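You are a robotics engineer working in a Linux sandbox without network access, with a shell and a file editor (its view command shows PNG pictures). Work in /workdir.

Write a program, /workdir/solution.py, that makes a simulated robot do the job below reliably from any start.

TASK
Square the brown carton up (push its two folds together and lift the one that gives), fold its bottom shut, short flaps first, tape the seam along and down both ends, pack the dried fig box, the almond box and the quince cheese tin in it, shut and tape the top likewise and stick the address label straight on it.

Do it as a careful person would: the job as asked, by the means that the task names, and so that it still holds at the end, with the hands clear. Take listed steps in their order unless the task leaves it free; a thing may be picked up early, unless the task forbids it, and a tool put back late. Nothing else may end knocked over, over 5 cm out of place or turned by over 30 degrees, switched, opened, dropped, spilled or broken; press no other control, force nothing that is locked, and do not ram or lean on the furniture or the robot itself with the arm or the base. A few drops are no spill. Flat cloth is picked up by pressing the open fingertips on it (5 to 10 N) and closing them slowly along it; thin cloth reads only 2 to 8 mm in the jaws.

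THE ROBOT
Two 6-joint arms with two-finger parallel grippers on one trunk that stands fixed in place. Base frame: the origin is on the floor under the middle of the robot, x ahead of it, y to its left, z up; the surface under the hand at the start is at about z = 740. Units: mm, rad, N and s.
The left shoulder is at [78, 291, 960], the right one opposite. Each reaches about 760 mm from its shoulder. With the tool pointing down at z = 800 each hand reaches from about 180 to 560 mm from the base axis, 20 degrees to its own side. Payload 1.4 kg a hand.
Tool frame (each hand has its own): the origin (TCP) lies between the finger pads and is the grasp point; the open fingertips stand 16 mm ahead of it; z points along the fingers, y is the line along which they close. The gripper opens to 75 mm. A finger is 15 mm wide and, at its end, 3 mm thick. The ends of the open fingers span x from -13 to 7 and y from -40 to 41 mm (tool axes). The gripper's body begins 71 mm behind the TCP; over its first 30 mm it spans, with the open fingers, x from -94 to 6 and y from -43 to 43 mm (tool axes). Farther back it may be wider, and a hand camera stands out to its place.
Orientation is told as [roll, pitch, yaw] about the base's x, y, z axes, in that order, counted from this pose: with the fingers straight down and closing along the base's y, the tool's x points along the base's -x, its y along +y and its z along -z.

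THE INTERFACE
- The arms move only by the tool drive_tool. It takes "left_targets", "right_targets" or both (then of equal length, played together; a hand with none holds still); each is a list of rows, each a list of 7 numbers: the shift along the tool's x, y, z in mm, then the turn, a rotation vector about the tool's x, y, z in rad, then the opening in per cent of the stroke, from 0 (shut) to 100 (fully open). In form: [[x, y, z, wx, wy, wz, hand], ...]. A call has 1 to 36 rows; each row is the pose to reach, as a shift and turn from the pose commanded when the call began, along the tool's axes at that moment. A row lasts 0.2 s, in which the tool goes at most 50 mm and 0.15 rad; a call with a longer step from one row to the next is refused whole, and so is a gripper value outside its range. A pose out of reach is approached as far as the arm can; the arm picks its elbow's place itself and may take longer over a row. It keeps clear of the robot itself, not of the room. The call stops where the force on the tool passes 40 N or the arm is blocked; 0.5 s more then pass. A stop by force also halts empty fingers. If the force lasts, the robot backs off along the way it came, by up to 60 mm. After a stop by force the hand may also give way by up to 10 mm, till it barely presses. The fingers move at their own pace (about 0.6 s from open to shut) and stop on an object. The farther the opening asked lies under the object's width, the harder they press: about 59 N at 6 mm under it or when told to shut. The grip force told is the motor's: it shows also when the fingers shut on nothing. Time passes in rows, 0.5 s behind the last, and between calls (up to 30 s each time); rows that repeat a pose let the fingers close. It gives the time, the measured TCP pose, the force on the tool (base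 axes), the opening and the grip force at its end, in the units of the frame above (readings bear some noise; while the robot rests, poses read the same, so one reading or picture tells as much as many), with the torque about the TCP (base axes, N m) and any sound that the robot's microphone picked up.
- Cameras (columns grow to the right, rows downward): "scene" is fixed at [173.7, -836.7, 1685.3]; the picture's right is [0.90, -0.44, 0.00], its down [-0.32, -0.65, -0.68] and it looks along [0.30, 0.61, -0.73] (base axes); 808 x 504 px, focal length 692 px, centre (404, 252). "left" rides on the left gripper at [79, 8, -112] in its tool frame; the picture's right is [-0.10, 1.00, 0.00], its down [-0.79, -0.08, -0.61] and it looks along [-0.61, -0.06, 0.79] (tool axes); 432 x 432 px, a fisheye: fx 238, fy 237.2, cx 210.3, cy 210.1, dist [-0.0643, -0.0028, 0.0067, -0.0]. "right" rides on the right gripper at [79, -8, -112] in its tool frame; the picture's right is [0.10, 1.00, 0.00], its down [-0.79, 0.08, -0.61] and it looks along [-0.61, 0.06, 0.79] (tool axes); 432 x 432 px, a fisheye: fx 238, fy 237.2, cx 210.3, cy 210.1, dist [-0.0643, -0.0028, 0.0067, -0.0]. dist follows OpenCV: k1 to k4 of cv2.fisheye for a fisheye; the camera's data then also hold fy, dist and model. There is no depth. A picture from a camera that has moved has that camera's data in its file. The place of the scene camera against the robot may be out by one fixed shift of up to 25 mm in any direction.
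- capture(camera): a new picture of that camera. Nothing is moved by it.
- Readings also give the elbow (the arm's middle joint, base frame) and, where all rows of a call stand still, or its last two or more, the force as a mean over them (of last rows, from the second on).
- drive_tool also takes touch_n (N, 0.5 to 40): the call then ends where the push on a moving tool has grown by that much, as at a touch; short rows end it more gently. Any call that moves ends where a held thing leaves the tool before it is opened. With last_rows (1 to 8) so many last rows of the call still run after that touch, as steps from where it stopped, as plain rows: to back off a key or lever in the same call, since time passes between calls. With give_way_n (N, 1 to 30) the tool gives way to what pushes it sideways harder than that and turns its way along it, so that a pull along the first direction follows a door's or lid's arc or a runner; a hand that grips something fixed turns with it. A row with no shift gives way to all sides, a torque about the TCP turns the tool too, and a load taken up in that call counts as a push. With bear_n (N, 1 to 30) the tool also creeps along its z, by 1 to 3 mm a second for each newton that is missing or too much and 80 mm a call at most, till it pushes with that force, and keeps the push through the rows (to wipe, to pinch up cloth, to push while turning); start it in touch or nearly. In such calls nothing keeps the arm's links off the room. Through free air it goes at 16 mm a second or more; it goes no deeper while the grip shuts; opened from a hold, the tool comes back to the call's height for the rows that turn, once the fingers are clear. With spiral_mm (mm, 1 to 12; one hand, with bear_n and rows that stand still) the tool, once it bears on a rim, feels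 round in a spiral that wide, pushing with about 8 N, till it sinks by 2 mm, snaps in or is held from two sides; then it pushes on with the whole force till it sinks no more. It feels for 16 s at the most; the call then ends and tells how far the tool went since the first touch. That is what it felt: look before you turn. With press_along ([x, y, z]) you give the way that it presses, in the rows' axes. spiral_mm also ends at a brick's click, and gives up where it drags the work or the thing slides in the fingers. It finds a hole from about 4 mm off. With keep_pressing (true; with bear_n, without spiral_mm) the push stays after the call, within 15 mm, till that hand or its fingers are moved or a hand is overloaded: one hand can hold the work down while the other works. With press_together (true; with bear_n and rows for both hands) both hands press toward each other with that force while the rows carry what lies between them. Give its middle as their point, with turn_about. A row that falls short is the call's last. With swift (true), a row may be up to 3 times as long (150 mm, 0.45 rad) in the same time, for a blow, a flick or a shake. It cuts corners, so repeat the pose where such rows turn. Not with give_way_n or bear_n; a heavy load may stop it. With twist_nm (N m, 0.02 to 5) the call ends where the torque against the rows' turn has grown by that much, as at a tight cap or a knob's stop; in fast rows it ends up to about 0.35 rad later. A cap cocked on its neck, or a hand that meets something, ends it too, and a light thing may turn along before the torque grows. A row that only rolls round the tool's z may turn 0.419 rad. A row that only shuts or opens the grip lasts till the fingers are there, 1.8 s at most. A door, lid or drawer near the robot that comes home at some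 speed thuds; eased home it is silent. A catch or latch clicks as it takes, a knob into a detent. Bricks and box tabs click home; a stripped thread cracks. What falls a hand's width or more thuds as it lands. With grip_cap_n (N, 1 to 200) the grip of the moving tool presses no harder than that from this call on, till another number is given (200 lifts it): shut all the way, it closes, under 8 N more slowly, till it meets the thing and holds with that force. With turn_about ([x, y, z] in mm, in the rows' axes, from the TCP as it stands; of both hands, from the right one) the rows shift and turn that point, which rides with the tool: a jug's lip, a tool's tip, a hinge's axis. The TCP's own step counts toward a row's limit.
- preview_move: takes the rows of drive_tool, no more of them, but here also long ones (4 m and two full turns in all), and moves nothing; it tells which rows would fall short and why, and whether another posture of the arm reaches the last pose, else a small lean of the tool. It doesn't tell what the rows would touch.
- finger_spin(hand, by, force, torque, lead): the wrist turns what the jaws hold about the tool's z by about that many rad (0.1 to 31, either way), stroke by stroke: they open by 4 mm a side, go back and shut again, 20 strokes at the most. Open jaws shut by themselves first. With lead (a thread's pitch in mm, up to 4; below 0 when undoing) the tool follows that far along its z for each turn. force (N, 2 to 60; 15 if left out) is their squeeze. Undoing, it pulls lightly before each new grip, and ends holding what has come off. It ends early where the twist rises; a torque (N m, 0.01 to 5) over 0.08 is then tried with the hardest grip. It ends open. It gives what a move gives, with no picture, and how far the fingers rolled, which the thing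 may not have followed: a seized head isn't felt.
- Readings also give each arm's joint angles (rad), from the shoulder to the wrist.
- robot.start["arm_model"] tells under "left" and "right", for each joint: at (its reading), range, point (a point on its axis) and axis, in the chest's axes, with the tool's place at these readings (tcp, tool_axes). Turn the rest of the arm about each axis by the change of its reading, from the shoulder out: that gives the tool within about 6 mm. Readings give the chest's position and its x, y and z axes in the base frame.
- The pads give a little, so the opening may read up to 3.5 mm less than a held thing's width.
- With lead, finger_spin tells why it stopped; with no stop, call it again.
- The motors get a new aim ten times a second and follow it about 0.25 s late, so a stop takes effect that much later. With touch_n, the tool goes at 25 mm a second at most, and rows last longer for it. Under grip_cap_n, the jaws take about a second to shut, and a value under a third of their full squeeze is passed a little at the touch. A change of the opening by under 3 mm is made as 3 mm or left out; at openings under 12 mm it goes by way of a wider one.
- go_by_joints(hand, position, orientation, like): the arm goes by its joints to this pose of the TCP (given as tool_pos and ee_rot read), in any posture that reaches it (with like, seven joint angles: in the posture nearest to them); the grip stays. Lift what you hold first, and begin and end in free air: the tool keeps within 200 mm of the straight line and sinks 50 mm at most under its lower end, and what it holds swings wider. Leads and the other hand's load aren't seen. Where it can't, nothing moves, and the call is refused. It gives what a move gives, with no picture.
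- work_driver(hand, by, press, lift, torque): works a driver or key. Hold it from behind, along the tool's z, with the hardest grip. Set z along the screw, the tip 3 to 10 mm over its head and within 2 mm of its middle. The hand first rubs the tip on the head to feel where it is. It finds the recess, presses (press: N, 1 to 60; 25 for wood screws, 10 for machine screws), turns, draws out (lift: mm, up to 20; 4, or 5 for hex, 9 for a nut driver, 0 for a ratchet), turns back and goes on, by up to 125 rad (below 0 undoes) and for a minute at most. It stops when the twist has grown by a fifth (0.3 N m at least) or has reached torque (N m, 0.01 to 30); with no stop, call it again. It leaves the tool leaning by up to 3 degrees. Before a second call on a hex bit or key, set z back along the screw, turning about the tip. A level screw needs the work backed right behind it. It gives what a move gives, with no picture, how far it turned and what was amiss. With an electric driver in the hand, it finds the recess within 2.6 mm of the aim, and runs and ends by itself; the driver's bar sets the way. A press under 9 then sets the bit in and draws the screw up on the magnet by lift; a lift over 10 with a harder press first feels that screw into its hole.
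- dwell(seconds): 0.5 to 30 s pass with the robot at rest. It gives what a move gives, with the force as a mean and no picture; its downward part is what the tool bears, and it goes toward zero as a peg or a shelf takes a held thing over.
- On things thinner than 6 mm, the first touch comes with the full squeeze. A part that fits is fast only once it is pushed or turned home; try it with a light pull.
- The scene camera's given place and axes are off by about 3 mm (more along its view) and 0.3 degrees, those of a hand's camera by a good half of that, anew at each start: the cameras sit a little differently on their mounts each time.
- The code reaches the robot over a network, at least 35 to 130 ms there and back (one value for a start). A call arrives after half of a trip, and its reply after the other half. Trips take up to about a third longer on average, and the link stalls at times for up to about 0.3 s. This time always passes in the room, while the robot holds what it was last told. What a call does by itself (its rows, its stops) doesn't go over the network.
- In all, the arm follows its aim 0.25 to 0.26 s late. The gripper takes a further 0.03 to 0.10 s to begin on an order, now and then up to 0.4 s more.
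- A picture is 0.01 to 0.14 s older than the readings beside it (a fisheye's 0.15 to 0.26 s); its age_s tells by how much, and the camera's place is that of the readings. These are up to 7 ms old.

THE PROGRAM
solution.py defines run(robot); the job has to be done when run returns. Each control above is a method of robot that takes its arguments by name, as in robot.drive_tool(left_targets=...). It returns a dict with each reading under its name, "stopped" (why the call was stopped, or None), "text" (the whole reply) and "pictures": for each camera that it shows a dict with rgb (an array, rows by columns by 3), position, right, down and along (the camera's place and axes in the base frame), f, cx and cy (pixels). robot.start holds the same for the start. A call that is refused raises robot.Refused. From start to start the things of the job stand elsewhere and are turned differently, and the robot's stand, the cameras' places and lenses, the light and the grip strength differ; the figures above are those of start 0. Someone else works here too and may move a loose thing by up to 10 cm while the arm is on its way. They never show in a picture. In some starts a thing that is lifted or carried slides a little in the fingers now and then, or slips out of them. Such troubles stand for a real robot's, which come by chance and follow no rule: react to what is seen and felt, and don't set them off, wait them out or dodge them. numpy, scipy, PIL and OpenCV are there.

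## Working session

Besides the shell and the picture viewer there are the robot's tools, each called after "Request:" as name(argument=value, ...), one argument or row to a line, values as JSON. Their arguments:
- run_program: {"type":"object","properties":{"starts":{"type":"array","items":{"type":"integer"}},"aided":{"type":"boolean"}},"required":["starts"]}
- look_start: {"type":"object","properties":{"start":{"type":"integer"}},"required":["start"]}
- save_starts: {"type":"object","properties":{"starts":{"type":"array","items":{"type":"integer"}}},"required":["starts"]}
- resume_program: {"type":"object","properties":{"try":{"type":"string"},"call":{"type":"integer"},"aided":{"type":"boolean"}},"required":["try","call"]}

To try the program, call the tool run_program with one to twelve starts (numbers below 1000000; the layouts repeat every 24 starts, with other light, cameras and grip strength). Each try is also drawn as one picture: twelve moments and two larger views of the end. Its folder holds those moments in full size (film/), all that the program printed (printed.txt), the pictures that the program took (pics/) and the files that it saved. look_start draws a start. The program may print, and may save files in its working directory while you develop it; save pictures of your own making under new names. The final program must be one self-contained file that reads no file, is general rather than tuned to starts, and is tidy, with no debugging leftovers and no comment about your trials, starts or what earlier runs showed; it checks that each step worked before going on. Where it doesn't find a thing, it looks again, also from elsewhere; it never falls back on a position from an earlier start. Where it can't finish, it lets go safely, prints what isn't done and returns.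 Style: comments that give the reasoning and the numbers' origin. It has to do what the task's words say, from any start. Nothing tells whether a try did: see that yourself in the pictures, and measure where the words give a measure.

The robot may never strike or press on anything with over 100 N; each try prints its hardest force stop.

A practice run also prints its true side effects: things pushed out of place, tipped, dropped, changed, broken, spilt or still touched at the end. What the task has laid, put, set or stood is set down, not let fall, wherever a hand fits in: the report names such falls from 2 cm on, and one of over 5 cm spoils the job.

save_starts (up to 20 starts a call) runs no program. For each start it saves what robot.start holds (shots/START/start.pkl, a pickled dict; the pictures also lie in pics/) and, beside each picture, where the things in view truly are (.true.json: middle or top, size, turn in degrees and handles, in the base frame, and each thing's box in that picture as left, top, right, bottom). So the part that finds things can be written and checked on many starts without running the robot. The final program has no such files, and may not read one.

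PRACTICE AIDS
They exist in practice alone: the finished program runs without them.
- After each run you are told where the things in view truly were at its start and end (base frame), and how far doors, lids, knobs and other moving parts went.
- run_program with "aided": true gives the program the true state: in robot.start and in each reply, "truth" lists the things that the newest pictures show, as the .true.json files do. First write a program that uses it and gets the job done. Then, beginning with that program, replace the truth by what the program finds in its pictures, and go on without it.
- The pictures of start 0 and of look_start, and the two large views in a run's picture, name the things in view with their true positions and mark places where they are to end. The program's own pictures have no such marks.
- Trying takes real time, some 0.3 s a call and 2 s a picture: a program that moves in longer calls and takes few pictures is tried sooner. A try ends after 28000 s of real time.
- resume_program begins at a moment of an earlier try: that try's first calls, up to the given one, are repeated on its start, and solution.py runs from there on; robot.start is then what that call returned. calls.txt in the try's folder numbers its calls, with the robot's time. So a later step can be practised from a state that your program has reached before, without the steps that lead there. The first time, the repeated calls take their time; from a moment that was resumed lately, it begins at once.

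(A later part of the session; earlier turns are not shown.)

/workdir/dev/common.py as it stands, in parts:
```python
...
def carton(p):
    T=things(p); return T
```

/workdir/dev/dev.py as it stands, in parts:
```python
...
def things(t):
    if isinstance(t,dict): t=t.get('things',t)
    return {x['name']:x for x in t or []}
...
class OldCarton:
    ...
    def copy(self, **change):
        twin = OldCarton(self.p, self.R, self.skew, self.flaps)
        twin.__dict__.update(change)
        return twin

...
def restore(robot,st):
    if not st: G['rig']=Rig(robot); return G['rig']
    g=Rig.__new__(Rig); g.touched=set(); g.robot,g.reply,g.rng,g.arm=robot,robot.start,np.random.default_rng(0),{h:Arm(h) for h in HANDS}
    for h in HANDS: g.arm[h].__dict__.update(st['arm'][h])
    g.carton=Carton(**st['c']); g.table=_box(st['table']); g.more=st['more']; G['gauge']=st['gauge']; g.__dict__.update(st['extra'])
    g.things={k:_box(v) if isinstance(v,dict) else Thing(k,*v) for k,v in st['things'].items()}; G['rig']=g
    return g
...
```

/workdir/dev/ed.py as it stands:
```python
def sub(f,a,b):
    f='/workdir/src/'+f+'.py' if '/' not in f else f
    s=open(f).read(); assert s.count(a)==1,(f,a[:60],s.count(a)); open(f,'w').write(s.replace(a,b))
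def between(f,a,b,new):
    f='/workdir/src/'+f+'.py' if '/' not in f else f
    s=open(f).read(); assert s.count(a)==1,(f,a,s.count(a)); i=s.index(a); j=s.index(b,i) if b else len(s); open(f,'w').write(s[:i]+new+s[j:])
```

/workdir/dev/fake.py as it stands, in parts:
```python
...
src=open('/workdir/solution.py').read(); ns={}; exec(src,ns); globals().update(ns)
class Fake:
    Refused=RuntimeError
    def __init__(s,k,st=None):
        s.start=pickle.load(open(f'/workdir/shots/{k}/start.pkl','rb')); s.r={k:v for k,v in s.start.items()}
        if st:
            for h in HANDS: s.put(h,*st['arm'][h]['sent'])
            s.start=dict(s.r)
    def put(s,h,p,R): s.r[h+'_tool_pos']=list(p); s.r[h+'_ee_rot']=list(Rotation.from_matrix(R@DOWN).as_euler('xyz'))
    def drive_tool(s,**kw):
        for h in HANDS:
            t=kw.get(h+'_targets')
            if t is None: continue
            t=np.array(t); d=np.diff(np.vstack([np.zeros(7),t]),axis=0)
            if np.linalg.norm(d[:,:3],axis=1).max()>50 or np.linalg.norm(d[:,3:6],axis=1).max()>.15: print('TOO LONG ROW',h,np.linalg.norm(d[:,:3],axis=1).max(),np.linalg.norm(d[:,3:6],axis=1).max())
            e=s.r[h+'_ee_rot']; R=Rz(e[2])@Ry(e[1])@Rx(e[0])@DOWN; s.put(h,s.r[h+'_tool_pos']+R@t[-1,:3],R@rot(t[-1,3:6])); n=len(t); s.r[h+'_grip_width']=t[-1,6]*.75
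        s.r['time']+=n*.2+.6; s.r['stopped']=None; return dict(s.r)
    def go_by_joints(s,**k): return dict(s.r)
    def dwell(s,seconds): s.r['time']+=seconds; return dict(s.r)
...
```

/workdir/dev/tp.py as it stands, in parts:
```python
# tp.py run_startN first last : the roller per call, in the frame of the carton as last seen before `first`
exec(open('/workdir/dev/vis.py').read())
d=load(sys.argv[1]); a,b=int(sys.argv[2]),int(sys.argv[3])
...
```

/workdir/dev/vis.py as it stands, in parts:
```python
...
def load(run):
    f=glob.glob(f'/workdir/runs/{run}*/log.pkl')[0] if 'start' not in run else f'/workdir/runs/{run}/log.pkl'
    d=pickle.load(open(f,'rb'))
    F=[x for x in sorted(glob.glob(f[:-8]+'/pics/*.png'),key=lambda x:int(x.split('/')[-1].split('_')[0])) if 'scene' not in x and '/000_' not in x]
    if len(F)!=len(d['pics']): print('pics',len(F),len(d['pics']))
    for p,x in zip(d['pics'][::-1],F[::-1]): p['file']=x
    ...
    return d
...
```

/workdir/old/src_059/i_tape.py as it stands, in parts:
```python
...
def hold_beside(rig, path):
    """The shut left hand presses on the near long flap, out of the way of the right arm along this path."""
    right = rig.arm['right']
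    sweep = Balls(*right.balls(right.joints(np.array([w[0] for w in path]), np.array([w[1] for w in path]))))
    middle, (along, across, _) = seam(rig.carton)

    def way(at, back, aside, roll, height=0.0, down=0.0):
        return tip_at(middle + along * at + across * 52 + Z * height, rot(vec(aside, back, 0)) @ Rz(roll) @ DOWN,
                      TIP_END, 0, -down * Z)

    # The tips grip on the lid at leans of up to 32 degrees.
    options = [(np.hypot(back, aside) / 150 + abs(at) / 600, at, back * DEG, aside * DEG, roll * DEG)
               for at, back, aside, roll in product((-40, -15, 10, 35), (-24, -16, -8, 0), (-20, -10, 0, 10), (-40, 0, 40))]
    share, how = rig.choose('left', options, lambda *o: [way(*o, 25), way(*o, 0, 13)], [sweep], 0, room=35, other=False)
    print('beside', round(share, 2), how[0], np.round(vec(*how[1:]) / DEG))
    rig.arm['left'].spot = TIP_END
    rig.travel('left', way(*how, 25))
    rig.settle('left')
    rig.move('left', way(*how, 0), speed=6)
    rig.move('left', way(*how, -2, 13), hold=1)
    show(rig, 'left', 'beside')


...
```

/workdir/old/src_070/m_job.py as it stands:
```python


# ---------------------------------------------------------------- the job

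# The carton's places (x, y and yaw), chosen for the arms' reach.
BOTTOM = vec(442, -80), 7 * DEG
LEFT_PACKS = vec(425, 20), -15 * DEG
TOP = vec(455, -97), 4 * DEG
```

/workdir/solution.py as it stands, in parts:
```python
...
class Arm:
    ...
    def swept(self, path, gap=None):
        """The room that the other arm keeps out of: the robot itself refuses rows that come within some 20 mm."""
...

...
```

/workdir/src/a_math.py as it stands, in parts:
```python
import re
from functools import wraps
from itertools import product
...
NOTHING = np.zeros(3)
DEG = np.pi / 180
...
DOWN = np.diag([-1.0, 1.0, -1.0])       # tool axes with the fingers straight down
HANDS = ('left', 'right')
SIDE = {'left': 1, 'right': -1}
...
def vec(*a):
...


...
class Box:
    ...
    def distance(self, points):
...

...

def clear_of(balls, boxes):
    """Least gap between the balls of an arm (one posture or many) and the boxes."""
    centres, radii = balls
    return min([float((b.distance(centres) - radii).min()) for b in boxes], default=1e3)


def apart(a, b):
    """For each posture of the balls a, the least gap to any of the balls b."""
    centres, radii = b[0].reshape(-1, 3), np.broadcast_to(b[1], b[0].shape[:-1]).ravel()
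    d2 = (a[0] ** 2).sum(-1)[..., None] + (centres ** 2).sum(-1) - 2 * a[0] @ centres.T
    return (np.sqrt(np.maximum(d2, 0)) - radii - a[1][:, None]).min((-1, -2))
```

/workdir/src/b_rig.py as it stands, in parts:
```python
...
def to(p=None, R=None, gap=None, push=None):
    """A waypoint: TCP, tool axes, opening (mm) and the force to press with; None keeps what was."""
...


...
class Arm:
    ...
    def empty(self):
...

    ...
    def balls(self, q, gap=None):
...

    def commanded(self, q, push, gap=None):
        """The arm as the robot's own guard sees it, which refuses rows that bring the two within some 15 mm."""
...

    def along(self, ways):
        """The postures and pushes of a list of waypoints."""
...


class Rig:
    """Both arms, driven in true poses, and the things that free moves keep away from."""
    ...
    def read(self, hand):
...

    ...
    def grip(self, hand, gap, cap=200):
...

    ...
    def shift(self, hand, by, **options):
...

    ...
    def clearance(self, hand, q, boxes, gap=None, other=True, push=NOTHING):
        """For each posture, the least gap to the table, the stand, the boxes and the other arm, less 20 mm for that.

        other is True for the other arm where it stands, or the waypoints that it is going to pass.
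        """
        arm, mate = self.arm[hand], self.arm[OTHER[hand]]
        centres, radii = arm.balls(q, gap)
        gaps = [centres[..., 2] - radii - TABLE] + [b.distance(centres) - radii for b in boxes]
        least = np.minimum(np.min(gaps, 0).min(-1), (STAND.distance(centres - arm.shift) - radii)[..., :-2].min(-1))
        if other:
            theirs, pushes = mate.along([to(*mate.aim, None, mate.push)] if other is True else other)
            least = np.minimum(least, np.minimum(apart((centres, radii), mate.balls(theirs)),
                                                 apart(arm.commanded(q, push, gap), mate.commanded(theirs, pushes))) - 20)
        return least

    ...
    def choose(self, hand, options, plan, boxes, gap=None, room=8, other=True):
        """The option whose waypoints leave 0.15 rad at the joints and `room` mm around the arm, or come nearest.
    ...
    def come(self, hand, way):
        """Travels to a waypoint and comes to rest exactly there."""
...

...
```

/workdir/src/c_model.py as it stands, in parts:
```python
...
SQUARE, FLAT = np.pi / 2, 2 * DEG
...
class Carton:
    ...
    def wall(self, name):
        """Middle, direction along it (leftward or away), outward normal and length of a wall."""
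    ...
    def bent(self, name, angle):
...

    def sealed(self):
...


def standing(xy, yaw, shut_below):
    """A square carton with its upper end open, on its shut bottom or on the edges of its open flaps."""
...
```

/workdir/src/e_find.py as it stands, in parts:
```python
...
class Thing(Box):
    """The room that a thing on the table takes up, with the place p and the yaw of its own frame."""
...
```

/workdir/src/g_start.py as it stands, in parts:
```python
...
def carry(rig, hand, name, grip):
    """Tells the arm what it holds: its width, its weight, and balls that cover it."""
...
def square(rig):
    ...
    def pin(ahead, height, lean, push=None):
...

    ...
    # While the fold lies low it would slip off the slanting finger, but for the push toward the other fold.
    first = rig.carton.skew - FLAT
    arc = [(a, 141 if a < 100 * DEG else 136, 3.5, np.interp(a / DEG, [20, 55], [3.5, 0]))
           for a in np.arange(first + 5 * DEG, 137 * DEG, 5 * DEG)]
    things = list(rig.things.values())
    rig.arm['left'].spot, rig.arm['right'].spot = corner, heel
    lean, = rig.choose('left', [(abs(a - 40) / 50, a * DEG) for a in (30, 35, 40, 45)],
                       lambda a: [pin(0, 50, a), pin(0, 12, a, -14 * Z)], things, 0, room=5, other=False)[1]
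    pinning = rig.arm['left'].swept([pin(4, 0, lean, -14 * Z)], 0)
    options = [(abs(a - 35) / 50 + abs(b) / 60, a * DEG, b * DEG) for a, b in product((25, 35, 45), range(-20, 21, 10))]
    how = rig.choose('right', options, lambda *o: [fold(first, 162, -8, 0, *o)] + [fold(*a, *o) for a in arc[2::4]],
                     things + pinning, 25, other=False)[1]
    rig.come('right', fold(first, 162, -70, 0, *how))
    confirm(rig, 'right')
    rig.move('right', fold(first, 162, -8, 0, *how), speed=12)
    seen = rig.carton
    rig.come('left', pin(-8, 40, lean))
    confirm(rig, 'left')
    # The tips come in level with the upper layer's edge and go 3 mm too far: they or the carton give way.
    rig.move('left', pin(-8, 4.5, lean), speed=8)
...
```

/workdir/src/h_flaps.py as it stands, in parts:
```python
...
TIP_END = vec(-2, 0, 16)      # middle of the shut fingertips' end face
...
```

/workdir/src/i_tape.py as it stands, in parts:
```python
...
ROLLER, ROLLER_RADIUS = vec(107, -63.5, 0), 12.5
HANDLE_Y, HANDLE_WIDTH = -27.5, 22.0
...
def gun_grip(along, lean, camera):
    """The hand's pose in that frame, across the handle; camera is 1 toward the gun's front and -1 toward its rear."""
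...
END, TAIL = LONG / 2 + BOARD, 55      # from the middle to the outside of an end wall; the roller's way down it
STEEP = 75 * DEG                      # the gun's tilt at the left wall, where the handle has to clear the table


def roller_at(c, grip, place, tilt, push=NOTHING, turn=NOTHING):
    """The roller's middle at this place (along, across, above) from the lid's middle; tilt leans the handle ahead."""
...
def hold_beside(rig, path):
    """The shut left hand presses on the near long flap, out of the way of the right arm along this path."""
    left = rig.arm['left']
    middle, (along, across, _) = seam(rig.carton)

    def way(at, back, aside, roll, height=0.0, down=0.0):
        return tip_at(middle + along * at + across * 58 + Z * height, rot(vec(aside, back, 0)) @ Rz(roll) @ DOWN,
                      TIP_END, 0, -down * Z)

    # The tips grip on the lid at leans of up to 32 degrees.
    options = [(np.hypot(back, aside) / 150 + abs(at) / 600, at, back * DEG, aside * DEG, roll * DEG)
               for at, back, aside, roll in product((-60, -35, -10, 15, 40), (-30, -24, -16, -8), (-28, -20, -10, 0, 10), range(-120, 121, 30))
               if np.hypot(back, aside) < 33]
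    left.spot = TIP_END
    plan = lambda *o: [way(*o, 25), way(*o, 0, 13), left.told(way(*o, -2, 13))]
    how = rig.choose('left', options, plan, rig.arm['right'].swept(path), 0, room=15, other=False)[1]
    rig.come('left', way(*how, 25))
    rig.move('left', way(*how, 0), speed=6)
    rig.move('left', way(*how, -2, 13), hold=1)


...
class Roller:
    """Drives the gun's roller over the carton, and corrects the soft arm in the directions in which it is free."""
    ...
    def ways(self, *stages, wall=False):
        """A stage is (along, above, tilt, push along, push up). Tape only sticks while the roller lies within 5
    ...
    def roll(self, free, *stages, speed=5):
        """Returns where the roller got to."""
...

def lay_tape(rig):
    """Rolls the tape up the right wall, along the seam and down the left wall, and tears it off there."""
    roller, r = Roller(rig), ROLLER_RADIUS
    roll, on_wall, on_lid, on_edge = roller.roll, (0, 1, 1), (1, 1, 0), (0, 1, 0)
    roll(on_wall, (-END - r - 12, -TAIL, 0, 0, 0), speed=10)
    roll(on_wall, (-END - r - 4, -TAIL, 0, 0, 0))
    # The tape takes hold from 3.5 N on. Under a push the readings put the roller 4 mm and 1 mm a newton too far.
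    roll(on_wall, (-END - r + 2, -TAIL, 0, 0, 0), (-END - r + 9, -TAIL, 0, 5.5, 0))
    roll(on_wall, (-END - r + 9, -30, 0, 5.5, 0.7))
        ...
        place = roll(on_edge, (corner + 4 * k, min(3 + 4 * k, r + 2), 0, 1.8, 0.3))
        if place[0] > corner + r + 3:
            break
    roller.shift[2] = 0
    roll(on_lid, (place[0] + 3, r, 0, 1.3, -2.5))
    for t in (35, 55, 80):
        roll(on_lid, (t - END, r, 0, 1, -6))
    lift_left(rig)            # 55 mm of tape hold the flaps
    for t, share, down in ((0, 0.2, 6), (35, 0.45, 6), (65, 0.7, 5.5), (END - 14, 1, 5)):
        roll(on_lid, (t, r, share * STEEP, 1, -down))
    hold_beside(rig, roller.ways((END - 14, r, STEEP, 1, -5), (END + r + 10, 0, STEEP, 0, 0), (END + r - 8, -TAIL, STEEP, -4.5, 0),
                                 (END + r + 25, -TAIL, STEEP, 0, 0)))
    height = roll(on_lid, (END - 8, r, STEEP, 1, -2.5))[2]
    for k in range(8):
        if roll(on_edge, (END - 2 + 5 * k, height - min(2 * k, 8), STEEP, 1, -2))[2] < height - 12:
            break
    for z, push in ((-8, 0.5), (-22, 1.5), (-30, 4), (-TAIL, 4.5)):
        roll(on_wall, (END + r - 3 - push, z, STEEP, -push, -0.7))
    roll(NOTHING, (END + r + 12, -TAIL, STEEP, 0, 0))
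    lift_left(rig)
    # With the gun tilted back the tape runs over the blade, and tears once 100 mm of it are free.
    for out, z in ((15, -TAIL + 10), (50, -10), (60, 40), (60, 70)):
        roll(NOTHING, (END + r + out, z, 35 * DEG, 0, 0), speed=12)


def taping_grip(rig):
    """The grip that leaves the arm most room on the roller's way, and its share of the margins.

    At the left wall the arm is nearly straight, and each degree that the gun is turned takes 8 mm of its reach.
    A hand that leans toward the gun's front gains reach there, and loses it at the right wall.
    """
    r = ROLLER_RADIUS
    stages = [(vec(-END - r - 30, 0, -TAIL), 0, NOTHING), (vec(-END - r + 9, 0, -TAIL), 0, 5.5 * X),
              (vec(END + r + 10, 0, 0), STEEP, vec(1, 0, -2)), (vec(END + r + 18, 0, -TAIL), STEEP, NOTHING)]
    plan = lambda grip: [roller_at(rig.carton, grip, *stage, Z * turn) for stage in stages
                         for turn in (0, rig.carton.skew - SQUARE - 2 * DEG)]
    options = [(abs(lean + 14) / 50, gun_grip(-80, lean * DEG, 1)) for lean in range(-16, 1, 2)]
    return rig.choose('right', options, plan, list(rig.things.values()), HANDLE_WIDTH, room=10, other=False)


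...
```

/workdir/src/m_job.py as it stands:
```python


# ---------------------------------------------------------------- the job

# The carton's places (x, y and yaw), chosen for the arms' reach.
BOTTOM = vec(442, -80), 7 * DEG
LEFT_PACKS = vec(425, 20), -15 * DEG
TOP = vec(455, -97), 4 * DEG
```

```bash
cd /workdir && export OMP_NUM_THREADS=1 && cat > /tmp/e.py <<'E'
exec(open('dev/ed.py').read())
between('b_rig','            theirs, pushes = mate.along(','        return least','''            ways = [to(*mate.aim, mate.gap, mate.push)] if other is True else other
            theirs, pushes = mate.along(ways)
            least = np.min([least, apart((centres, radii), mate.balls(theirs, ways[0][2])) - 10,
                            apart(arm.commanded(q, push, gap), mate.commanded(theirs, pushes, ways[0][2])) - 20], 0)
''')
sub('b_rig',"the boxes and the other arm, less 20 mm for that.","the boxes and, with a margin, the other arm.")
sub('g_start',"    pinning = rig.arm['left'].swept([pin(4, 0, lean, -14 * Z)], 0)\n","")
sub('g_start',"things + pinning, 25, other=False)[1]","things, 25, other=[pin(4, 0, lean, -14 * Z)])[1]")
between('a_math','def clear_of','def apart','')
between('i_tape',"    left.spot = TIP_END\n","    rig.come('left', way(*how, 25))","""    rig.arm['left'].spot = TIP_END
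    how = rig.choose('left', options, lambda *o: [way(*o, 25), way(*o, -2, 12)], [], 0, room=18, other=path)[1]
""")
sub('i_tape',"    left = rig.arm['left']\n","")
sub('i_tape',"way(*how, -2, 13), hold=1)","way(*how, -2, 12), hold=1)")
sub('i_tape',"product((-60, -35, -10, 15, 40), (-30, -24, -16, -8), (-28, -20, -10, 0, 10), range(-120, 121, 30))","product((-35, -10, 15, 40), (-30, -24, -16, -8, 0), (-28, -20, -10, 0), range(-150, 91, 30))")
sub('i_tape',"STEEP = 75 * DEG                      # the gun's tilt at the left wall, where the handle has to clear the table\n","")
between('i_tape',"    for t, share, down in ((0, 0.2, 6)","    roll(NOTHING, (END + r + 12","""    # The more the gun is tilted at the left wall, the lower the right arm passes under the left, and the nearer the stand.
    steep, = rig.choose('right', [((85 - tilt) / 40, tilt * DEG) for tilt in range(70, 86, 3)],
                        lambda tilt: roller.ways(*left_wall(tilt)), list(rig.things.values()), HANDLE_WIDTH, room=12, other=False)[1]
    for t, share, down in ((0, 0.2, 6), (35, 0.45, 6), (65, 0.7, 5.5), (END - 14, 1, 5)):
        roll(on_lid, (t, r, share * steep, 1, -down))
    hold_beside(rig, roller.ways(*left_wall(steep)))
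    height = roll(on_lid, (END - 8, r, steep, 1, -2))[2]
    for k in range(8):
        if roll(on_edge, (END - 2 + 5 * k, height - min(2 * k, 8), steep, 1, -1.5))[2] < height - 12:
            break
    for z, push in ((-8, 0.5), (-22, 1.5), (-30, 4), (-TAIL, 4.5)):
        roll(on_wall, (END + r - 3 - push, z, steep, -push, -0.3))
""")
sub('i_tape',"roll(NOTHING, (END + r + 12, -TAIL, STEEP, 0, 0))","roll(NOTHING, (END + r + 12, -TAIL, steep, 0, 0))")
sub('i_tape','def lay_tape(rig):','''def left_wall(tilt):
    """The stages that bound the roller's way over the left edge and down the wall."""
    r = ROLLER_RADIUS
    return [(END - 14, r, tilt, 1, -5), (END + r + 5, 0, tilt, 0, 0), (END + r - 8, -TAIL, tilt, -4.5, 0),
            (END + r + 18, -TAIL, tilt, 0, 0)]


def lay_tape(rig):''')
between('i_tape',"    stages = [(vec(-END - r - 30","    return rig.choose('right', options, plan, list(rig.things.values()), HANDLE_WIDTH, room=10","""    stages = [(-END - r - 40, -TAIL, 0, 0, 0), (-END - r + 9, -TAIL, 0, 5.5, 0), *left_wall(78 * DEG)[1:]]

    def plan(grip):
        carry(rig, 'right', 'gun', grip)
        return [roller_at(rig.carton, grip, vec(t, 0, z), tilt, vec(ahead, 0, up), Z * turn)
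                for t, z, tilt, ahead, up in stages for turn in (0, rig.carton.skew - SQUARE - 2 * DEG)]

    options = [(abs(lean + 8) / 50, gun_grip(-80, lean * DEG, 1)) for lean in range(-14, 7, 2)]
""")
E
python3 /tmp/e.py; sed -n '/^def taping_grip/,/^def lay_down/p' src/i_tape.py
```

```text
def taping_grip(rig):
    """The grip that leaves the arm most room on the roller's way, and its share of the margins.

    At the left wall the arm is nearly straight, and each degree that the gun is turned takes 8 mm of its reach.
    A hand that leans toward the gun's front gains reach there, and loses it at the right wall.
    """
    r = ROLLER_RADIUS
    stages = [(-END - r - 40, -TAIL, 0, 0, 0), (-END - r + 9, -TAIL, 0, 5.5, 0), *left_wall(78 * DEG)[1:]]

    def plan(grip):
        carry(rig, 'right', 'gun', grip)
        return [roller_at(rig.carton, grip, vec(t, 0, z), tilt, vec(ahead, 0, up), Z * turn)
                for t, z, tilt, ahead, up in stages for turn in (0, rig.carton.skew - SQUARE - 2 * DEG)]

    options = [(abs(lean + 8) / 50, gun_grip(-80, lean * DEG, 1)) for lean in range(-14, 7, 2)]
    return rig.choose('right', options, plan, list(rig.things.values()), HANDLE_WIDTH, room=10, other=False)


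@persistent
def tape(rig, place):
    if taping_grip(rig)[0] < 0.8:
        put_back(rig, 'right')
        (shift_open if rig.carton.flaps[UP, 'far'] < 70 * DEG else slide)(rig, place, 10)
    fetch_gun(rig, *taping_grip(rig)[1])
    rig.travel('right', *Roller(rig).ways((-END - ROLLER_RADIUS - 45, -TAIL, 0, 0, 0)))
    hold_shut(rig)
    rig.come('right', *Roller(rig).ways((-END - ROLLER_RADIUS - 30, -TAIL, 0, 0, 0)))
    measure_grip(rig, 'right')
    if norm(rig.arm['right'].grip[0] - WORK[0]) > 15:
        raise Retry('the gun slides in the hand')
    lay_tape(rig)
    rig.carton = rig.carton.sealed()


@persistent
def lay_down(rig, hand):
```

```bash
cd /workdir && export OMP_NUM_THREADS=1 && cat > /tmp/e.py <<'E'
exec(open('dev/ed.py').read())
sub('i_tape',"""    r = ROLLER_RADIUS
    stages = [(-END - r - 40,""","""    r, arm = ROLLER_RADIUS, rig.arm['right']
    stages = [(-END - r - 40,""")
sub('i_tape',"""    return rig.choose('right', options, plan, list(rig.things.values()), HANDLE_WIDTH, room=10, other=False)
""","""    rig.arm['right'] = copy(arm)          # a stand-in that takes each grip in turn
    best = rig.choose('right', options, plan, list(rig.things.values()), HANDLE_WIDTH, room=10, other=False)
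    rig.arm['right'] = arm
    return best
""")
sub('a_math','from functools import wraps','from copy import copy\nfrom functools import wraps')
s=open('dev/fake.py').read()
s=s.replace("class Fake:","""def clear_of(balls, boxes): return min([float((b.distance(balls[0]) - balls[1]).min()) for b in boxes], default=1e3)
def apart(a, b):
    (ca, ra), (cb, rb) = a, b
    d2 = (ca ** 2).sum(-1)[..., :, None] + (cb ** 2).sum(-1)[..., None, :] - 2 * ca @ np.swapaxes(cb, -1, -2)
    return float((np.sqrt(np.maximum(d2, 0)) - ra[:, None] - rb).min())
class Fake:""",1)
open('dev/fake.py','w').write(s)
s=open('dev/vis.py').read()
open('dev/vis.py','a').write('''
def clear_of(balls, boxes): return min([float((b.distance(balls[0]) - balls[1]).min()) for b in boxes], default=1e3)
''')
E
python3 /tmp/e.py; cat > dev/places.py <<'E'
# shares of each step's choose at candidate places. usage: places.py shut 'xs' 'ys' 'yaws' [steps]
import sys,pickle,glob,numpy as np
ns={}; exec(''.join(open(f).read() for f in sorted(glob.glob('/workdir/src/[a-w]*.py')))+open('/workdir/dev/dev.py').read(),ns); globals().update(ns)
class R0: start={}
g=restore(R0,pickle.loads(pickle.load(open('/workdir/dev/surveys.pkl','rb'))[6])); g.things={'gun':Thing('gun',vec(500,-650,769),0)}
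for h in HANDS: g.arm[h].offset[:]=0; g.arm[h].shift[:]=0
OUT=[]; ch=Rig.choose
class Done(Exception): pass
def choose(s,h,*a,**k):
    r=ch(s,h,*a,**k); OUT.append((r[0],r[1])); return r
def done(*a,**k): raise Done
Rig.choose=choose; Rig.rest=lambda *a:None; Rig.come=done
def share(f,*a):
    OUT.clear()
    for h in HANDS: g.arm[h].aim=(vec(310,330*SIDE[h],985),DOWN)
    try: f(g,*a)
    except Done: pass
    return max(OUT,key=lambda o:o[0])
shut=int(sys.argv[1]); steps=(sys.argv[5] if len(sys.argv)>5 else 'short long tape').split()
for x,y,yaw in product(*[eval(a) for a in sys.argv[2:5]]):
    c=standing(vec(x,y),yaw*DEG,shut); s=f'{x} {y} {yaw}:'; g.arm['right'].empty()
    if 'short' in steps:
        for w in ('right','left'):
            g.carton=c; s+=f' cr{w[0]} {share(crease,w,w)[0]:.2f}'; g.carton=c.bent(w,48*DEG); s+=f' ob {share(overbend,w,w)[0]:.2f}'; c=c.bent(w,SQUARE)
    c=c.bent('left',SQUARE).bent('right',SQUARE)
    if 'long' in steps:
        g.carton=c; r=share(bend_long,'far'); s+=f' | far {r[0]:.2f} {r[1][-1]/DEG:.0f}'; g.carton=c.bent('far',38*DEG); s+=f" near {share(crease,'right','near')[0]:.2f}"
    if 'tape' in steps:
        g.carton=c.bent('far',38*DEG).bent('near',46*DEG); r=share(hold_shut); s+=f' | shut {r[0]:.2f}'; g.carton=c.sealed()
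        sh,(grip,)=taping_grip(g); s+=f' grip {sh:.2f} {np.arcsin(grip[1][0,2])/DEG:.0f}'; carry(g,'right','gun',grip); ro=Roller(g)
        sh,(t,)=ch(g,'right', [((85 - tilt) / 40, tilt * DEG) for tilt in range(70, 86, 3)],lambda tilt: ro.ways(*left_wall(tilt)), [], HANDLE_WIDTH, room=12, other=False)
        s+=f' steep {sh:.2f} {t/DEG:.0f} beside {share(hold_beside,ro.ways(*left_wall(t)))[0]:.2f}'
    print(s,flush=True)
E
python3 dev/places.py 0 '(442,457)' '(-95,-80,-65)' '(2,7)' > /tmp/o0 2>&1 & python3 dev/places.py 1 '(455,470)' '(-115,-97,-80)' '(0,5)' > /tmp/o1 2>&1; wait; cat /tmp/o0; echo; cat /tmp/o1
```

```text
442 -95 2: crr 1.00 ob 0.83 crl 1.00 ob 0.35 | far 1.00 70 near 1.00 | shut 1.00 grip 1.00 -8 steep 1.00 85 beside 1.00
442 -95 7: crr 1.00 ob 0.83 crl 0.98 ob 0.37 | far 1.00 70 near 1.00 | shut 1.00 grip 1.00 -8 steep 0.99 82 beside 0.72
442 -80 2: crr 0.99 ob 0.83 crl 1.00 ob 0.63 | far 1.00 70 near 0.99 | shut 1.00 grip 1.00 -8 steep 1.00 85 beside 0.96
442 -80 7: crr 1.00 ob 0.83 crl 1.00 ob 0.54 | far 1.00 70 near 1.00 | shut 1.00 grip 1.00 -8 steep 1.00 82 beside 0.88
442 -65 2: crr 1.00 ob 0.83 crl 1.00 ob 0.63 | far 1.00 70 near 1.00 | shut 1.00 grip 1.00 -12 steep 1.00 85 beside 1.00
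442 -65 7: crr 1.00 ob 0.83 crl 1.00 ob 0.63 | far 1.00 70 near 1.00 | shut 1.00 grip 1.00 -8 steep 1.00 82 beside 0.86
457 -95 2: crr 1.00 ob 0.83 crl 1.00 ob 0.37 | far 1.00 70 near 1.00 | shut 1.00 grip 1.00 -8 steep 1.00 85 beside 1.00
457 -95 7: crr 1.00 ob 0.76 crl 1.00 ob 0.34 | far 1.00 70 near 1.00 | shut 1.00 grip 1.00 -8 steep 1.00 85 beside 0.99
457 -80 2: crr 1.00 ob 0.79 crl 1.00 ob 0.35 | far 1.00 70 near 1.00 | shut 1.00 grip 1.00 -10 steep 1.00 85 beside 0.96
457 -80 7: crr 1.00 ob 0.73 crl 1.00 ob 0.37 | far 1.00 70 near 1.00 | shut 1.00 grip 1.00 -8 steep 1.00 85 beside 1.00
457 -65 2: crr 1.00 ob 0.73 crl 0.98 ob 0.63 | far 1.00 70 near 1.00 | shut 1.00 grip 0.78 -14 steep 1.00 85 beside 1.00
457 -65 7: crr 1.00 ob 0.73 crl 1.00 ob 0.58 | far 1.00 70 near 1.00 | shut 1.00 grip 1.00 -8 steep 1.00 85 beside 1.00

455 -115 0: crr 1.00 ob 1.00 crl 1.00 ob 0.75 | far 1.00 70 near 1.00 | shut 1.00 grip 0.92 -2 steep 1.00 82 beside 1.00
455 -115 5: crr 1.00 ob 1.00 crl 1.00 ob 0.75 | far 1.00 70 near 1.00 | shut 1.00 grip 1.00 -2 steep 1.00 79 beside 1.00
455 -97 0: crr 1.00 ob 1.00 crl 0.98 ob 0.73 | far 1.00 70 near 1.00 | shut 1.00 grip 0.03 -6 steep 0.96 79 beside 1.00
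455 -97 5: crr 1.00 ob 1.00 crl 1.00 ob 0.79 | far 1.00 70 near 1.00 | shut 1.00 grip 1.00 -2 steep 1.00 76 beside 1.00
455 -80 0: crr 1.00 ob 1.00 crl 1.00 ob 0.83 | far 1.00 70 near 1.00 | shut 1.00 grip -100.00 -8 steep 1.00 73 beside 1.00
455 -80 5: crr 1.00 ob 1.00 crl 1.00 ob 0.83 | far 1.00 70 near 1.00 | shut 1.00 grip 0.67 -4 steep 1.00 76 beside 0.99
470 -115 0: crr 1.00 ob 1.00 crl 1.00 ob 0.75 | far 1.00 70 near 1.00 | shut 1.00 grip 0.80 -4 steep 0.93 82 beside 1.00
470 -115 5: crr 1.00 ob 1.00 crl 1.00 ob 0.75 | far 1.00 70 near 1.00 | shut 1.00 grip 0.98 -4 steep 1.00 85 beside 0.99
470 -97 0: crr 1.00 ob 1.00 crl 1.00 ob 0.75 | far 1.00 70 near 1.00 | shut 1.00 grip -100.00 -8 steep 1.00 76 beside 1.00
470 -97 5: crr 1.00 ob 1.00 crl 1.00 ob 0.75 | far 1.00 70 near 1.00 | shut 1.00 grip 1.00 -2 steep 1.00 82 beside 1.00
470 -80 0: crr 1.00 ob 1.00 crl 1.00 ob 0.73 | far 1.00 70 near 1.00 | shut 1.00 grip -100.00 -8 steep 1.00 70 beside 0.98
470 -80 5: crr 1.00 ob 1.00 crl 1.00 ob 0.77 | far 1.00 70 near 1.00 | shut 1.00 grip 0.32 -6 steep 1.00 79 beside 1.00
```

```bash
cd /workdir && export OMP_NUM_THREADS=1 && sed -i 's/BOTTOM = vec(442, -80), 7/BOTTOM = vec(447, -78), 4/; s/TOP = vec(455, -97), 4/TOP = vec(460, -112), 5/' src/m_job.py && cat dev/vis.py && cat src/d_eye.py
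```

```text
exec(open('/workdir/dev/env.py').read())
import sys,time
from PIL import Image
cv2.setNumThreads(1)
def load(run):
    f=glob.glob(f'/workdir/runs/{run}*/log.pkl')[0] if 'start' not in run else f'/workdir/runs/{run}/log.pkl'
    d=pickle.load(open(f,'rb'))
    F=[x for x in sorted(glob.glob(f[:-8]+'/pics/*.png'),key=lambda x:int(x.split('/')[-1].split('_')[0])) if 'scene' not in x and '/000_' not in x]
    if len(F)!=len(d['pics']): print('pics',len(F),len(d['pics']))
    for p,x in zip(d['pics'][::-1],F[::-1]): p['file']=x
    d['at']={p['n']:p for p in d['pics']}
    return d
def rgb(p):
    if 'rgb' in p: return p['rgb']
    return np.array(Image.open(p['file']).convert('RGB'))
def picture(p,arms=None):
    h=p['cam']; a=arms[h] if arms else Arm(h)
    if 'rgb' not in p:
        a.__dict__.update(p['arm']); pic=Picture(dict(p['data'],rgb=rgb(p)),a,p['reading'],(np.zeros((1,3)),np.zeros(1))); pic.free=np.unpackbits(p['free']).reshape(432,432)>0; return pic
    B=[]
    for k in HANDS:
        c,r=arm_balls(k,p['q'][k],p['gap'][k]); B.append((c+p['at'][k][0]-fk(k,p['q'][k])[0],r))
    a.shift=p['at'][h][0]-fk(h,p['q'][h])[0]; P,R=p['at'][h]; a.fixing=(p['position']-P)@R,R.T@camera_axes(p)
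    return Picture(p,a,p['q'][h],(np.vstack([b[0] for b in B]),np.concatenate([b[1] for b in B])))
def alltruth(d):
    T={}
    for p in ([d['start']] if 'start' in d else [])+d['pics'][:14]: T.update(things(p['truth']))
    return T
def draw(pic,shapes,colour='brown',k=2,text='',edges=False):
    im=cv2.resize(pic.data['rgb'],None,fx=k,fy=k,interpolation=cv2.INTER_CUBIC)
    f=cv2.resize(pic.free.astype(np.uint8),None,fx=k,fy=k,interpolation=0); im[(f==0),2]=np.clip(im[(f==0),2].astype(int)+50,0,255)
    px=lambda u:(int((u[0]+.5)*k),int((u[1]+.5)*k))
    if edges:
        for u in pic.edges(colour)[0][1:]: im[min(px(u)[1],432*k-1),min(px(u)[0],432*k-1)]=(0,255,255)
    for s in shapes:
        col=colour
        if isinstance(s[0],str): col,s=s
        P,T,S=s; v=visible(pic,col,P,T,S); uv,n,w=pic.trace(P[v],T[v]); m=pic.misses(col,uv,n)[1]
        for u,mm in zip(uv,m): cv2.circle(im,px(u),1,(0,255,0) if mm<1.5 else (255,0,0),-1)
    cv2.putText(im,text,(4,18),0,.6,(255,255,0),2); return im
def sheet(ims,cols):
    rows=[np.hstack(ims[i:i+cols]) for i in range(0,len(ims),cols)]; W=max(r.shape[1] for r in rows)
    Image.fromarray(np.vstack([np.pad(r,((0,0),(0,W-r.shape[1]),(0,0))) for r in rows])).save('/workdir/v/s.png')

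def clear_of(balls, boxes): return min([float((b.distance(balls[0]) - balls[1]).min()) for b in boxes], default=1e3)


# ---------------------------------------------------------------- pictures

BINS = 12                     # directions that edges are sorted by


class Picture:
    """A hand camera's picture. p and R are the camera's true place and its axes (right, down, along)."""

    def __init__(self, data, arm, reading, balls):
        self.data, self.arm, self.hand, self.reading, self.known = data, arm, arm.hand, reading, {}
        self.p, self.R = p, R = self.place(arm.offset, arm.shift, arm.eye)
        light = cv2.GaussianBlur(data['rgb'].astype(np.float32), (0, 0), 0.8)
        red, green, blue = np.moveaxis(np.log(light + 6), -1, 0)
        self.tone = np.log(light.mean(2) + 12)
        self.redness, self.yellowness, self.bright = red - green, green - blue, light.max(2)
        # What the arms hide, and the corners beyond the lens's circle, are left out.
        hidden = np.zeros(self.tone.shape, np.uint8)
        for centre, uv, radius in zip(balls[0] - p, self.project(balls[0]), balls[1]):
            if centre @ R[:, 2] > 0.35 * norm(centre) and norm(centre) > 1.5 * radius + 20:
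                cv2.circle(hidden, tuple(uv.astype(int).tolist()), int(data['f'] * (1.3 * radius + 1.5) / norm(centre) + 1), 1, -1)
        v, u = np.indices(hidden.shape)
        self.free = ((cv2.morphologyEx(hidden, cv2.MORPH_CLOSE, np.ones((15, 15))) == 0)
                     & (np.hypot(u - data['cx'], v - data['cy']) < 232))
        self.free[:3] = self.free[-3:] = self.free[:, :3] = self.free[:, -3:] = False

    def place(self, offset, shift, eye):
        """The camera's pose if the joints, the arm's base and the camera's mount are out by this much."""
        p, R = fk(self.hand, self.reading + offset)
        return p + shift + R @ (self.arm.fixing[0] + eye[:3]), R @ rot(eye[3:]) @ self.arm.fixing[1]

    def bend(self, angle):
        return angle * np.polyval([*self.data['dist'][::-1], 1], angle * angle)

    def project(self, points):
        v, d = (points - self.p) @ self.R, self.data
        aside = np.maximum(np.hypot(v[..., 0], v[..., 1]), 1e-6)
        scale = self.bend(np.arctan2(aside, v[..., 2])) / aside
        return v[..., :2] * scale[..., None] * (d['f'], d['fy']) + (d['cx'], d['cy'])

    def onto(self, uv, height):
        """Where the pixels' rays meet a level plane."""
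        d, angles = self.data, np.linspace(0, 1.5, 300)
        xy = (uv - vec(d['cx'], d['cy'])) / (d['f'], d['fy'])
        aside = np.maximum(np.linalg.norm(xy, axis=-1, keepdims=True), 1e-9)
        angle = np.interp(aside, self.bend(angles), angles)
        rays = np.concatenate([xy / aside * np.sin(angle), np.cos(angle)], -1) @ self.R.T
        return self.p + rays * (height - self.p[2]) / np.minimum(rays[..., 2:], -0.05)

    def pixels(self, uv):
        return tuple(np.clip((uv[..., i] + 0.5).astype(int), 0, self.free.shape[1 - i] - 1) for i in (1, 0))

    def shows(self, points):
        return self.free[self.pixels(self.project(points))]

    def mask(self, colour):
        """The limits lie midway between the things' colours under many lights; the browns go by the table's own."""
        a, b = self.redness, self.yellowness
        red, yellow, bright = self.arm.wood
        gain = self.bright / bright
        return self.free & {
            'brown': lambda: (a > 0.05) & (a < 0.62) & (b > 0.17),
            'wood': lambda: (a > 0.55 * red) & (b > 0.4 * yellow),
            'card': lambda: (a > 0.45 * red) & (a < red) & (b > 0.5 * yellow) & (b < 0.92 * yellow) & (gain > 1.35),
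            'yellow': lambda: (a > 0.05) & (a < red + 0.04) & (b > 0.8 * yellow) & (gain > 1.85),
            'green': lambda: (a < -0.03) & (b > 0.3),
            'purple': lambda: (a > 0.15) & (b < -0.15),
            'red': lambda: (a > 0.62) & (b > -0.1) & (b < a - 0.2),
            'white': lambda: (a > -0.2) & (a < 0.55 * red) & (b > -0.2) & (b < 0.5 * yellow) & (gain > 1.15)}[colour]()

    def table_colour(self):
        """In a view of the table, the wood is the darker part of what is brown."""
        brown = self.mask('brown')
        low, high = np.percentile(self.bright[brown], (15, 45)) if brown.any() else (0, 0)
        wood = brown & (self.bright >= low) & (self.bright <= high)
        return [np.median(layer[wood]) for layer in (self.redness, self.yellowness, self.bright)] if wood.any() else self.arm.wood

    def blobs(self, colour):
        """Outlines of the patches of one colour, the largest first."""
        mask = cv2.morphologyEx(self.mask(colour).astype(np.uint8), cv2.MORPH_CLOSE, np.ones((3, 3)))
        outlines = cv2.findContours(mask, cv2.RETR_EXTERNAL, cv2.CHAIN_APPROX_NONE)[0]
        return sorted((o for o in outlines if cv2.contourArea(o) > 60), key=cv2.contourArea, reverse=True)

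    def edges(self, colour):
        """The edge points beside a colour, and for each direction and pixel the nearest of them."""
        if colour not in self.known:
            self.known[colour] = self.find_edges(colour)
        return self.known[colour]

    def find_edges(self, colour):
        layers = [self.tone] + [0.7 * cv2.GaussianBlur(c, (0, 0), 0.7) for c in (self.redness, 0.5 * self.yellowness)]
        slopes = np.array([[cv2.Sobel(c, cv2.CV_32F, i, 1 - i) / 8 for c in layers] for i in (1, 0)])
        du, dv = np.take_along_axis(slopes, np.hypot(*slopes).argmax(0)[None, None], 1)[:, 0]
        steep = np.hypot(du, dv)
        grain = max(float(np.median(steep[self.mask('brown') | (steep == steep.min())])), 0.005)
        ridge = cv2.Canny((du * 2e4).astype(np.int16), (dv * 2e4).astype(np.int16), 4e4 * grain, 7e4 * grain, L2gradient=True)
        if colour in ('brown', 'yellow'):
            beside = cv2.dilate(self.mask(colour).astype(np.uint8), np.ones((5, 5)))
        else:                 # only the patches' outlines count, not the print on them
            beside = cv2.drawContours(np.zeros_like(ridge), self.blobs(colour), -1, 1, 4)
        v, u = np.nonzero((ridge > 0) & (beside > 0) & self.free)
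        across = np.column_stack([du[v, u], dv[v, u]]) / steep[v, u, None]
        before, after = (ndimage.map_coordinates(steep, [v + s * across[:, 1], u + s * across[:, 0]], order=1) for s in (-1, 1))
        peak = np.clip((after - before) / np.maximum(4 * steep[v, u] - 2 * (before + after), 1e-6), -0.7, 0.7)
        spots = np.vstack([(-1e3, -1e3), np.column_stack([u, v]) + across * peak[:, None]])
        nearest = np.zeros((BINS,) + ridge.shape, np.int32)
        for k in range(BINS):
            members = np.nonzero(abs(wrap(np.arctan2(across[:, 1], across[:, 0]) - k * np.pi / BINS, np.pi)) < 0.33)[0]
            sheet = np.ones_like(ridge)
            sheet[v[members], u[members]] = 0
            labels = cv2.distanceTransformWithLabels(sheet, cv2.DIST_L2, 5, labelType=cv2.DIST_LABEL_PIXEL)[1]
            nearest[k] = np.r_[0, members + 1][labels]
        return spots, nearest

    def misses(self, colour, uv, normal):
        """From each pixel to the nearest edge of its direction: the way across the edge, and the squared distance."""
        spots, nearest = self.edges(colour)
        bins = np.round(np.arctan2(normal[..., 1], normal[..., 0]) * BINS / np.pi).astype(int) % BINS
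        way = spots[nearest[(bins, *self.pixels(uv))]] - uv
        across = way[..., 0] * normal[..., 0] + way[..., 1] * normal[..., 1]
        return across, 0.85 * across ** 2 + 0.15 * (way[..., 0] ** 2 + way[..., 1] ** 2)

    def trace(self, points, tangents):
        """Pixels of edge points, the edges' normals there, and weights that are less for foreshortened edges."""
        uv = self.project(points)
        step = self.project(points + 0.1 * tangents) - uv
        length = np.maximum(np.hypot(step[..., 0], step[..., 1]), 1e-9)
        return uv, step[..., ::-1] * (-1, 1) / length[..., None], np.minimum(length * 2, 1) * self.free[self.pixels(uv)]


def cast(origin, rays, boxes):
    """How far each ray goes till it meets a box, and that face's normal."""
    far, normal = np.full(len(rays), 1e4), np.zeros_like(rays)
    for box in boxes:
        o, d = (origin - box.centre) @ box.R, rays @ box.R + 1e-12
        enter = -o / d - box.half / abs(d)
        t = enter.max(1)
        hit = np.nonzero((t < (-o / d + box.half / abs(d)).min(1)) & (t > 0) & (t < far))[0]
        far[hit], normal[hit] = t[hit], box.R.T[enter[hit].argmax(1)]
    return far, normal


def visible(picture, colour, points, tangents, solids):
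    """Which edge points show: those on the outline, and on the carton also where faces meet or overlap."""
    seen = picture.shows(points)
    if not solids:
        return seen
    index = np.nonzero(seen)[0]
    sight = points[index] - picture.p
    aside = np.cross(sight, tangents[index])
    aside *= 0.5 / np.maximum(np.linalg.norm(aside, axis=1, keepdims=True), 1e-9)
    reach = np.linalg.norm(sight, axis=1)
    (a, face_a), (b, face_b) = (cast(picture.p, (sight + s * aside) / reach[:, None], solids) for s in (1, -1))
    edge = (abs((face_a * face_b).sum(1)) < 0.97) | (abs(a - b) > 5) if colour == 'brown' else abs(a - b) > 1e3
    seen[index] = edge & (abs(np.minimum(a, b) - reach) < 2) | (np.minimum(a, b) > 5e3)
    return seen


def box_shape(boxes):
    """A shape is its edge points, the steps between them, and the solids that hide some of them."""
    points, tangents = [], []
    for box in boxes:
        for axis in np.nonzero(box.half > 5)[0]:
            count = int(box.half[axis] / 3.5)
            ends = box.half * np.roll([(0, 1, 1), (0, 1, -1), (0, -1, 1), (0, -1, -1)], axis, 1) @ box.R.T
            step = box.R[:, axis] * 2 * box.half[axis] / count
            points.append((box.centre + ends[:, None] + np.outer(np.arange(count) + (1 - count) / 2, step)).reshape(-1, 3))
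            tangents.append(np.broadcast_to(step, (4 * count, 3)))
    return np.vstack(points), np.vstack(tangents), boxes


def sweep(picture, colour, shape, pivot, reach, turn, step, count=3):
    """The best few shifts on the table and turns about the pivot, of a grid that goes this far each way."""
    points, tangents, solids = shape
    seen = np.nonzero(visible(picture, colour, points, tangents, solids) | ~picture.shows(points) & (reach > 60))[0]
    seen = seen[::len(seen) // 90 + 1]
    points, tangents = points[seen] - pivot, tangents[seen]
    if len(seen) < 5:
        return [np.zeros(3)]
    line = np.arange(-(reach // step), reach // step + 1) * step
    shifts = np.array([(x, y, 0) for x in line for y in line])
    yaws = np.linspace(-turn, turn, 2 * int(turn * np.linalg.norm(points[:, :2], axis=1).mean() / step / 1.4) + 1)
    blur = 0.6 * step * picture.data['f'] / norm(pivot - picture.p)
    scores = []
    for yaw in yaws * (len(yaws) > 1):
        uv, normal, weight = picture.trace(pivot + points @ Rz(yaw).T + shifts[:, None], tangents @ Rz(yaw).T)
        scores.append((weight * (np.exp(-picture.misses(colour, uv, normal)[1] / (2 * blur ** 2)) - 0.25)).sum(1))
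    scores = np.reshape(scores, (len(yaws), len(line), len(line)))
    peaks = np.argwhere(scores == ndimage.maximum_filter(scores, 3))
    peaks = peaks[np.argsort(-scores[tuple(peaks.T)])[:count]]
    return [vec(line[i], line[j], yaws[k] * (len(yaws) > 1)) for k, i, j in peaks]


def refine(picture, colour, shape, x, spread, blur=4.0, tries=6):
    """Fits the numbers x of shape(x) to the picture's edges; spread is how far each may well be off.

    Returns them with their covariance, the length of edge that was matched, and its share of all that should show.
    """
    x, spread, rng = np.array(x, float), np.asarray(spread, float), np.random.default_rng(0)
    moved = np.zeros(len(x))
    for blurs, count in ((np.geomspace(blur, 0.9, 7), tries), ((1.2, 0.9, 0.7, 0.7), 1)):
        points, tangents, solids = shape(x + moved * spread)
        seen = visible(picture, colour, points, tangents, solids)
        uv, normal, weight = picture.trace(points[seen], tangents[seen])
        slope = np.stack([picture.project(shape(x + (moved + e) * spread)[0][seen]) - uv
                          for e in np.eye(len(x)) * 0.01], -1) * 100
        pull = np.einsum('ni,nik->nk', normal, slope)
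        # The boards' double edges can be mistaken for each other, so several nearby guesses are followed down.
        stiffness = np.maximum(np.sqrt((pull ** 2 * weight[:, None]).sum(0) / max(weight.sum(), 1)), 1e-9)
        steps = rng.normal(size=(count, len(x))) * np.minimum(0.6, blur / 2 / stiffness) * (np.arange(count) > 0)[:, None]
        for width in blurs:
            across, miss = picture.misses(colour, uv + np.einsum('nik,ck->cni', slope, steps), normal)
            match = weight * np.exp(-miss / (2 * width ** 2))
            trust = match / (8 * width ** 2)              # neighbouring points do not err independently
            normals = np.einsum('cn,nj,nk->cjk', trust, pull, pull, optimize=True) + np.eye(len(x))
            steps = steps + np.linalg.solve(normals, ((trust * across) @ pull - moved - steps)[..., None])[..., 0]
        best = np.argmax(match.sum(1) / 8 - ((moved + steps) ** 2).sum(1) / 2)
        moved = moved + steps[best]
    matched = float(weight @ (miss[best] < 1.5))
    return Fit(x + moved * spread, np.linalg.inv(normals[best]) * np.outer(spread, spread), matched,
               matched / max(weight.sum(), 1))


class Fit:
    def __init__(self, x, covariance, matched, share):
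        self.x, self.covariance, self.matched, self.share = x, covariance, matched, share
        self.score = matched * (1 - 0.3 / max(share, 1e-3))      # three edge points in ten match by chance
```

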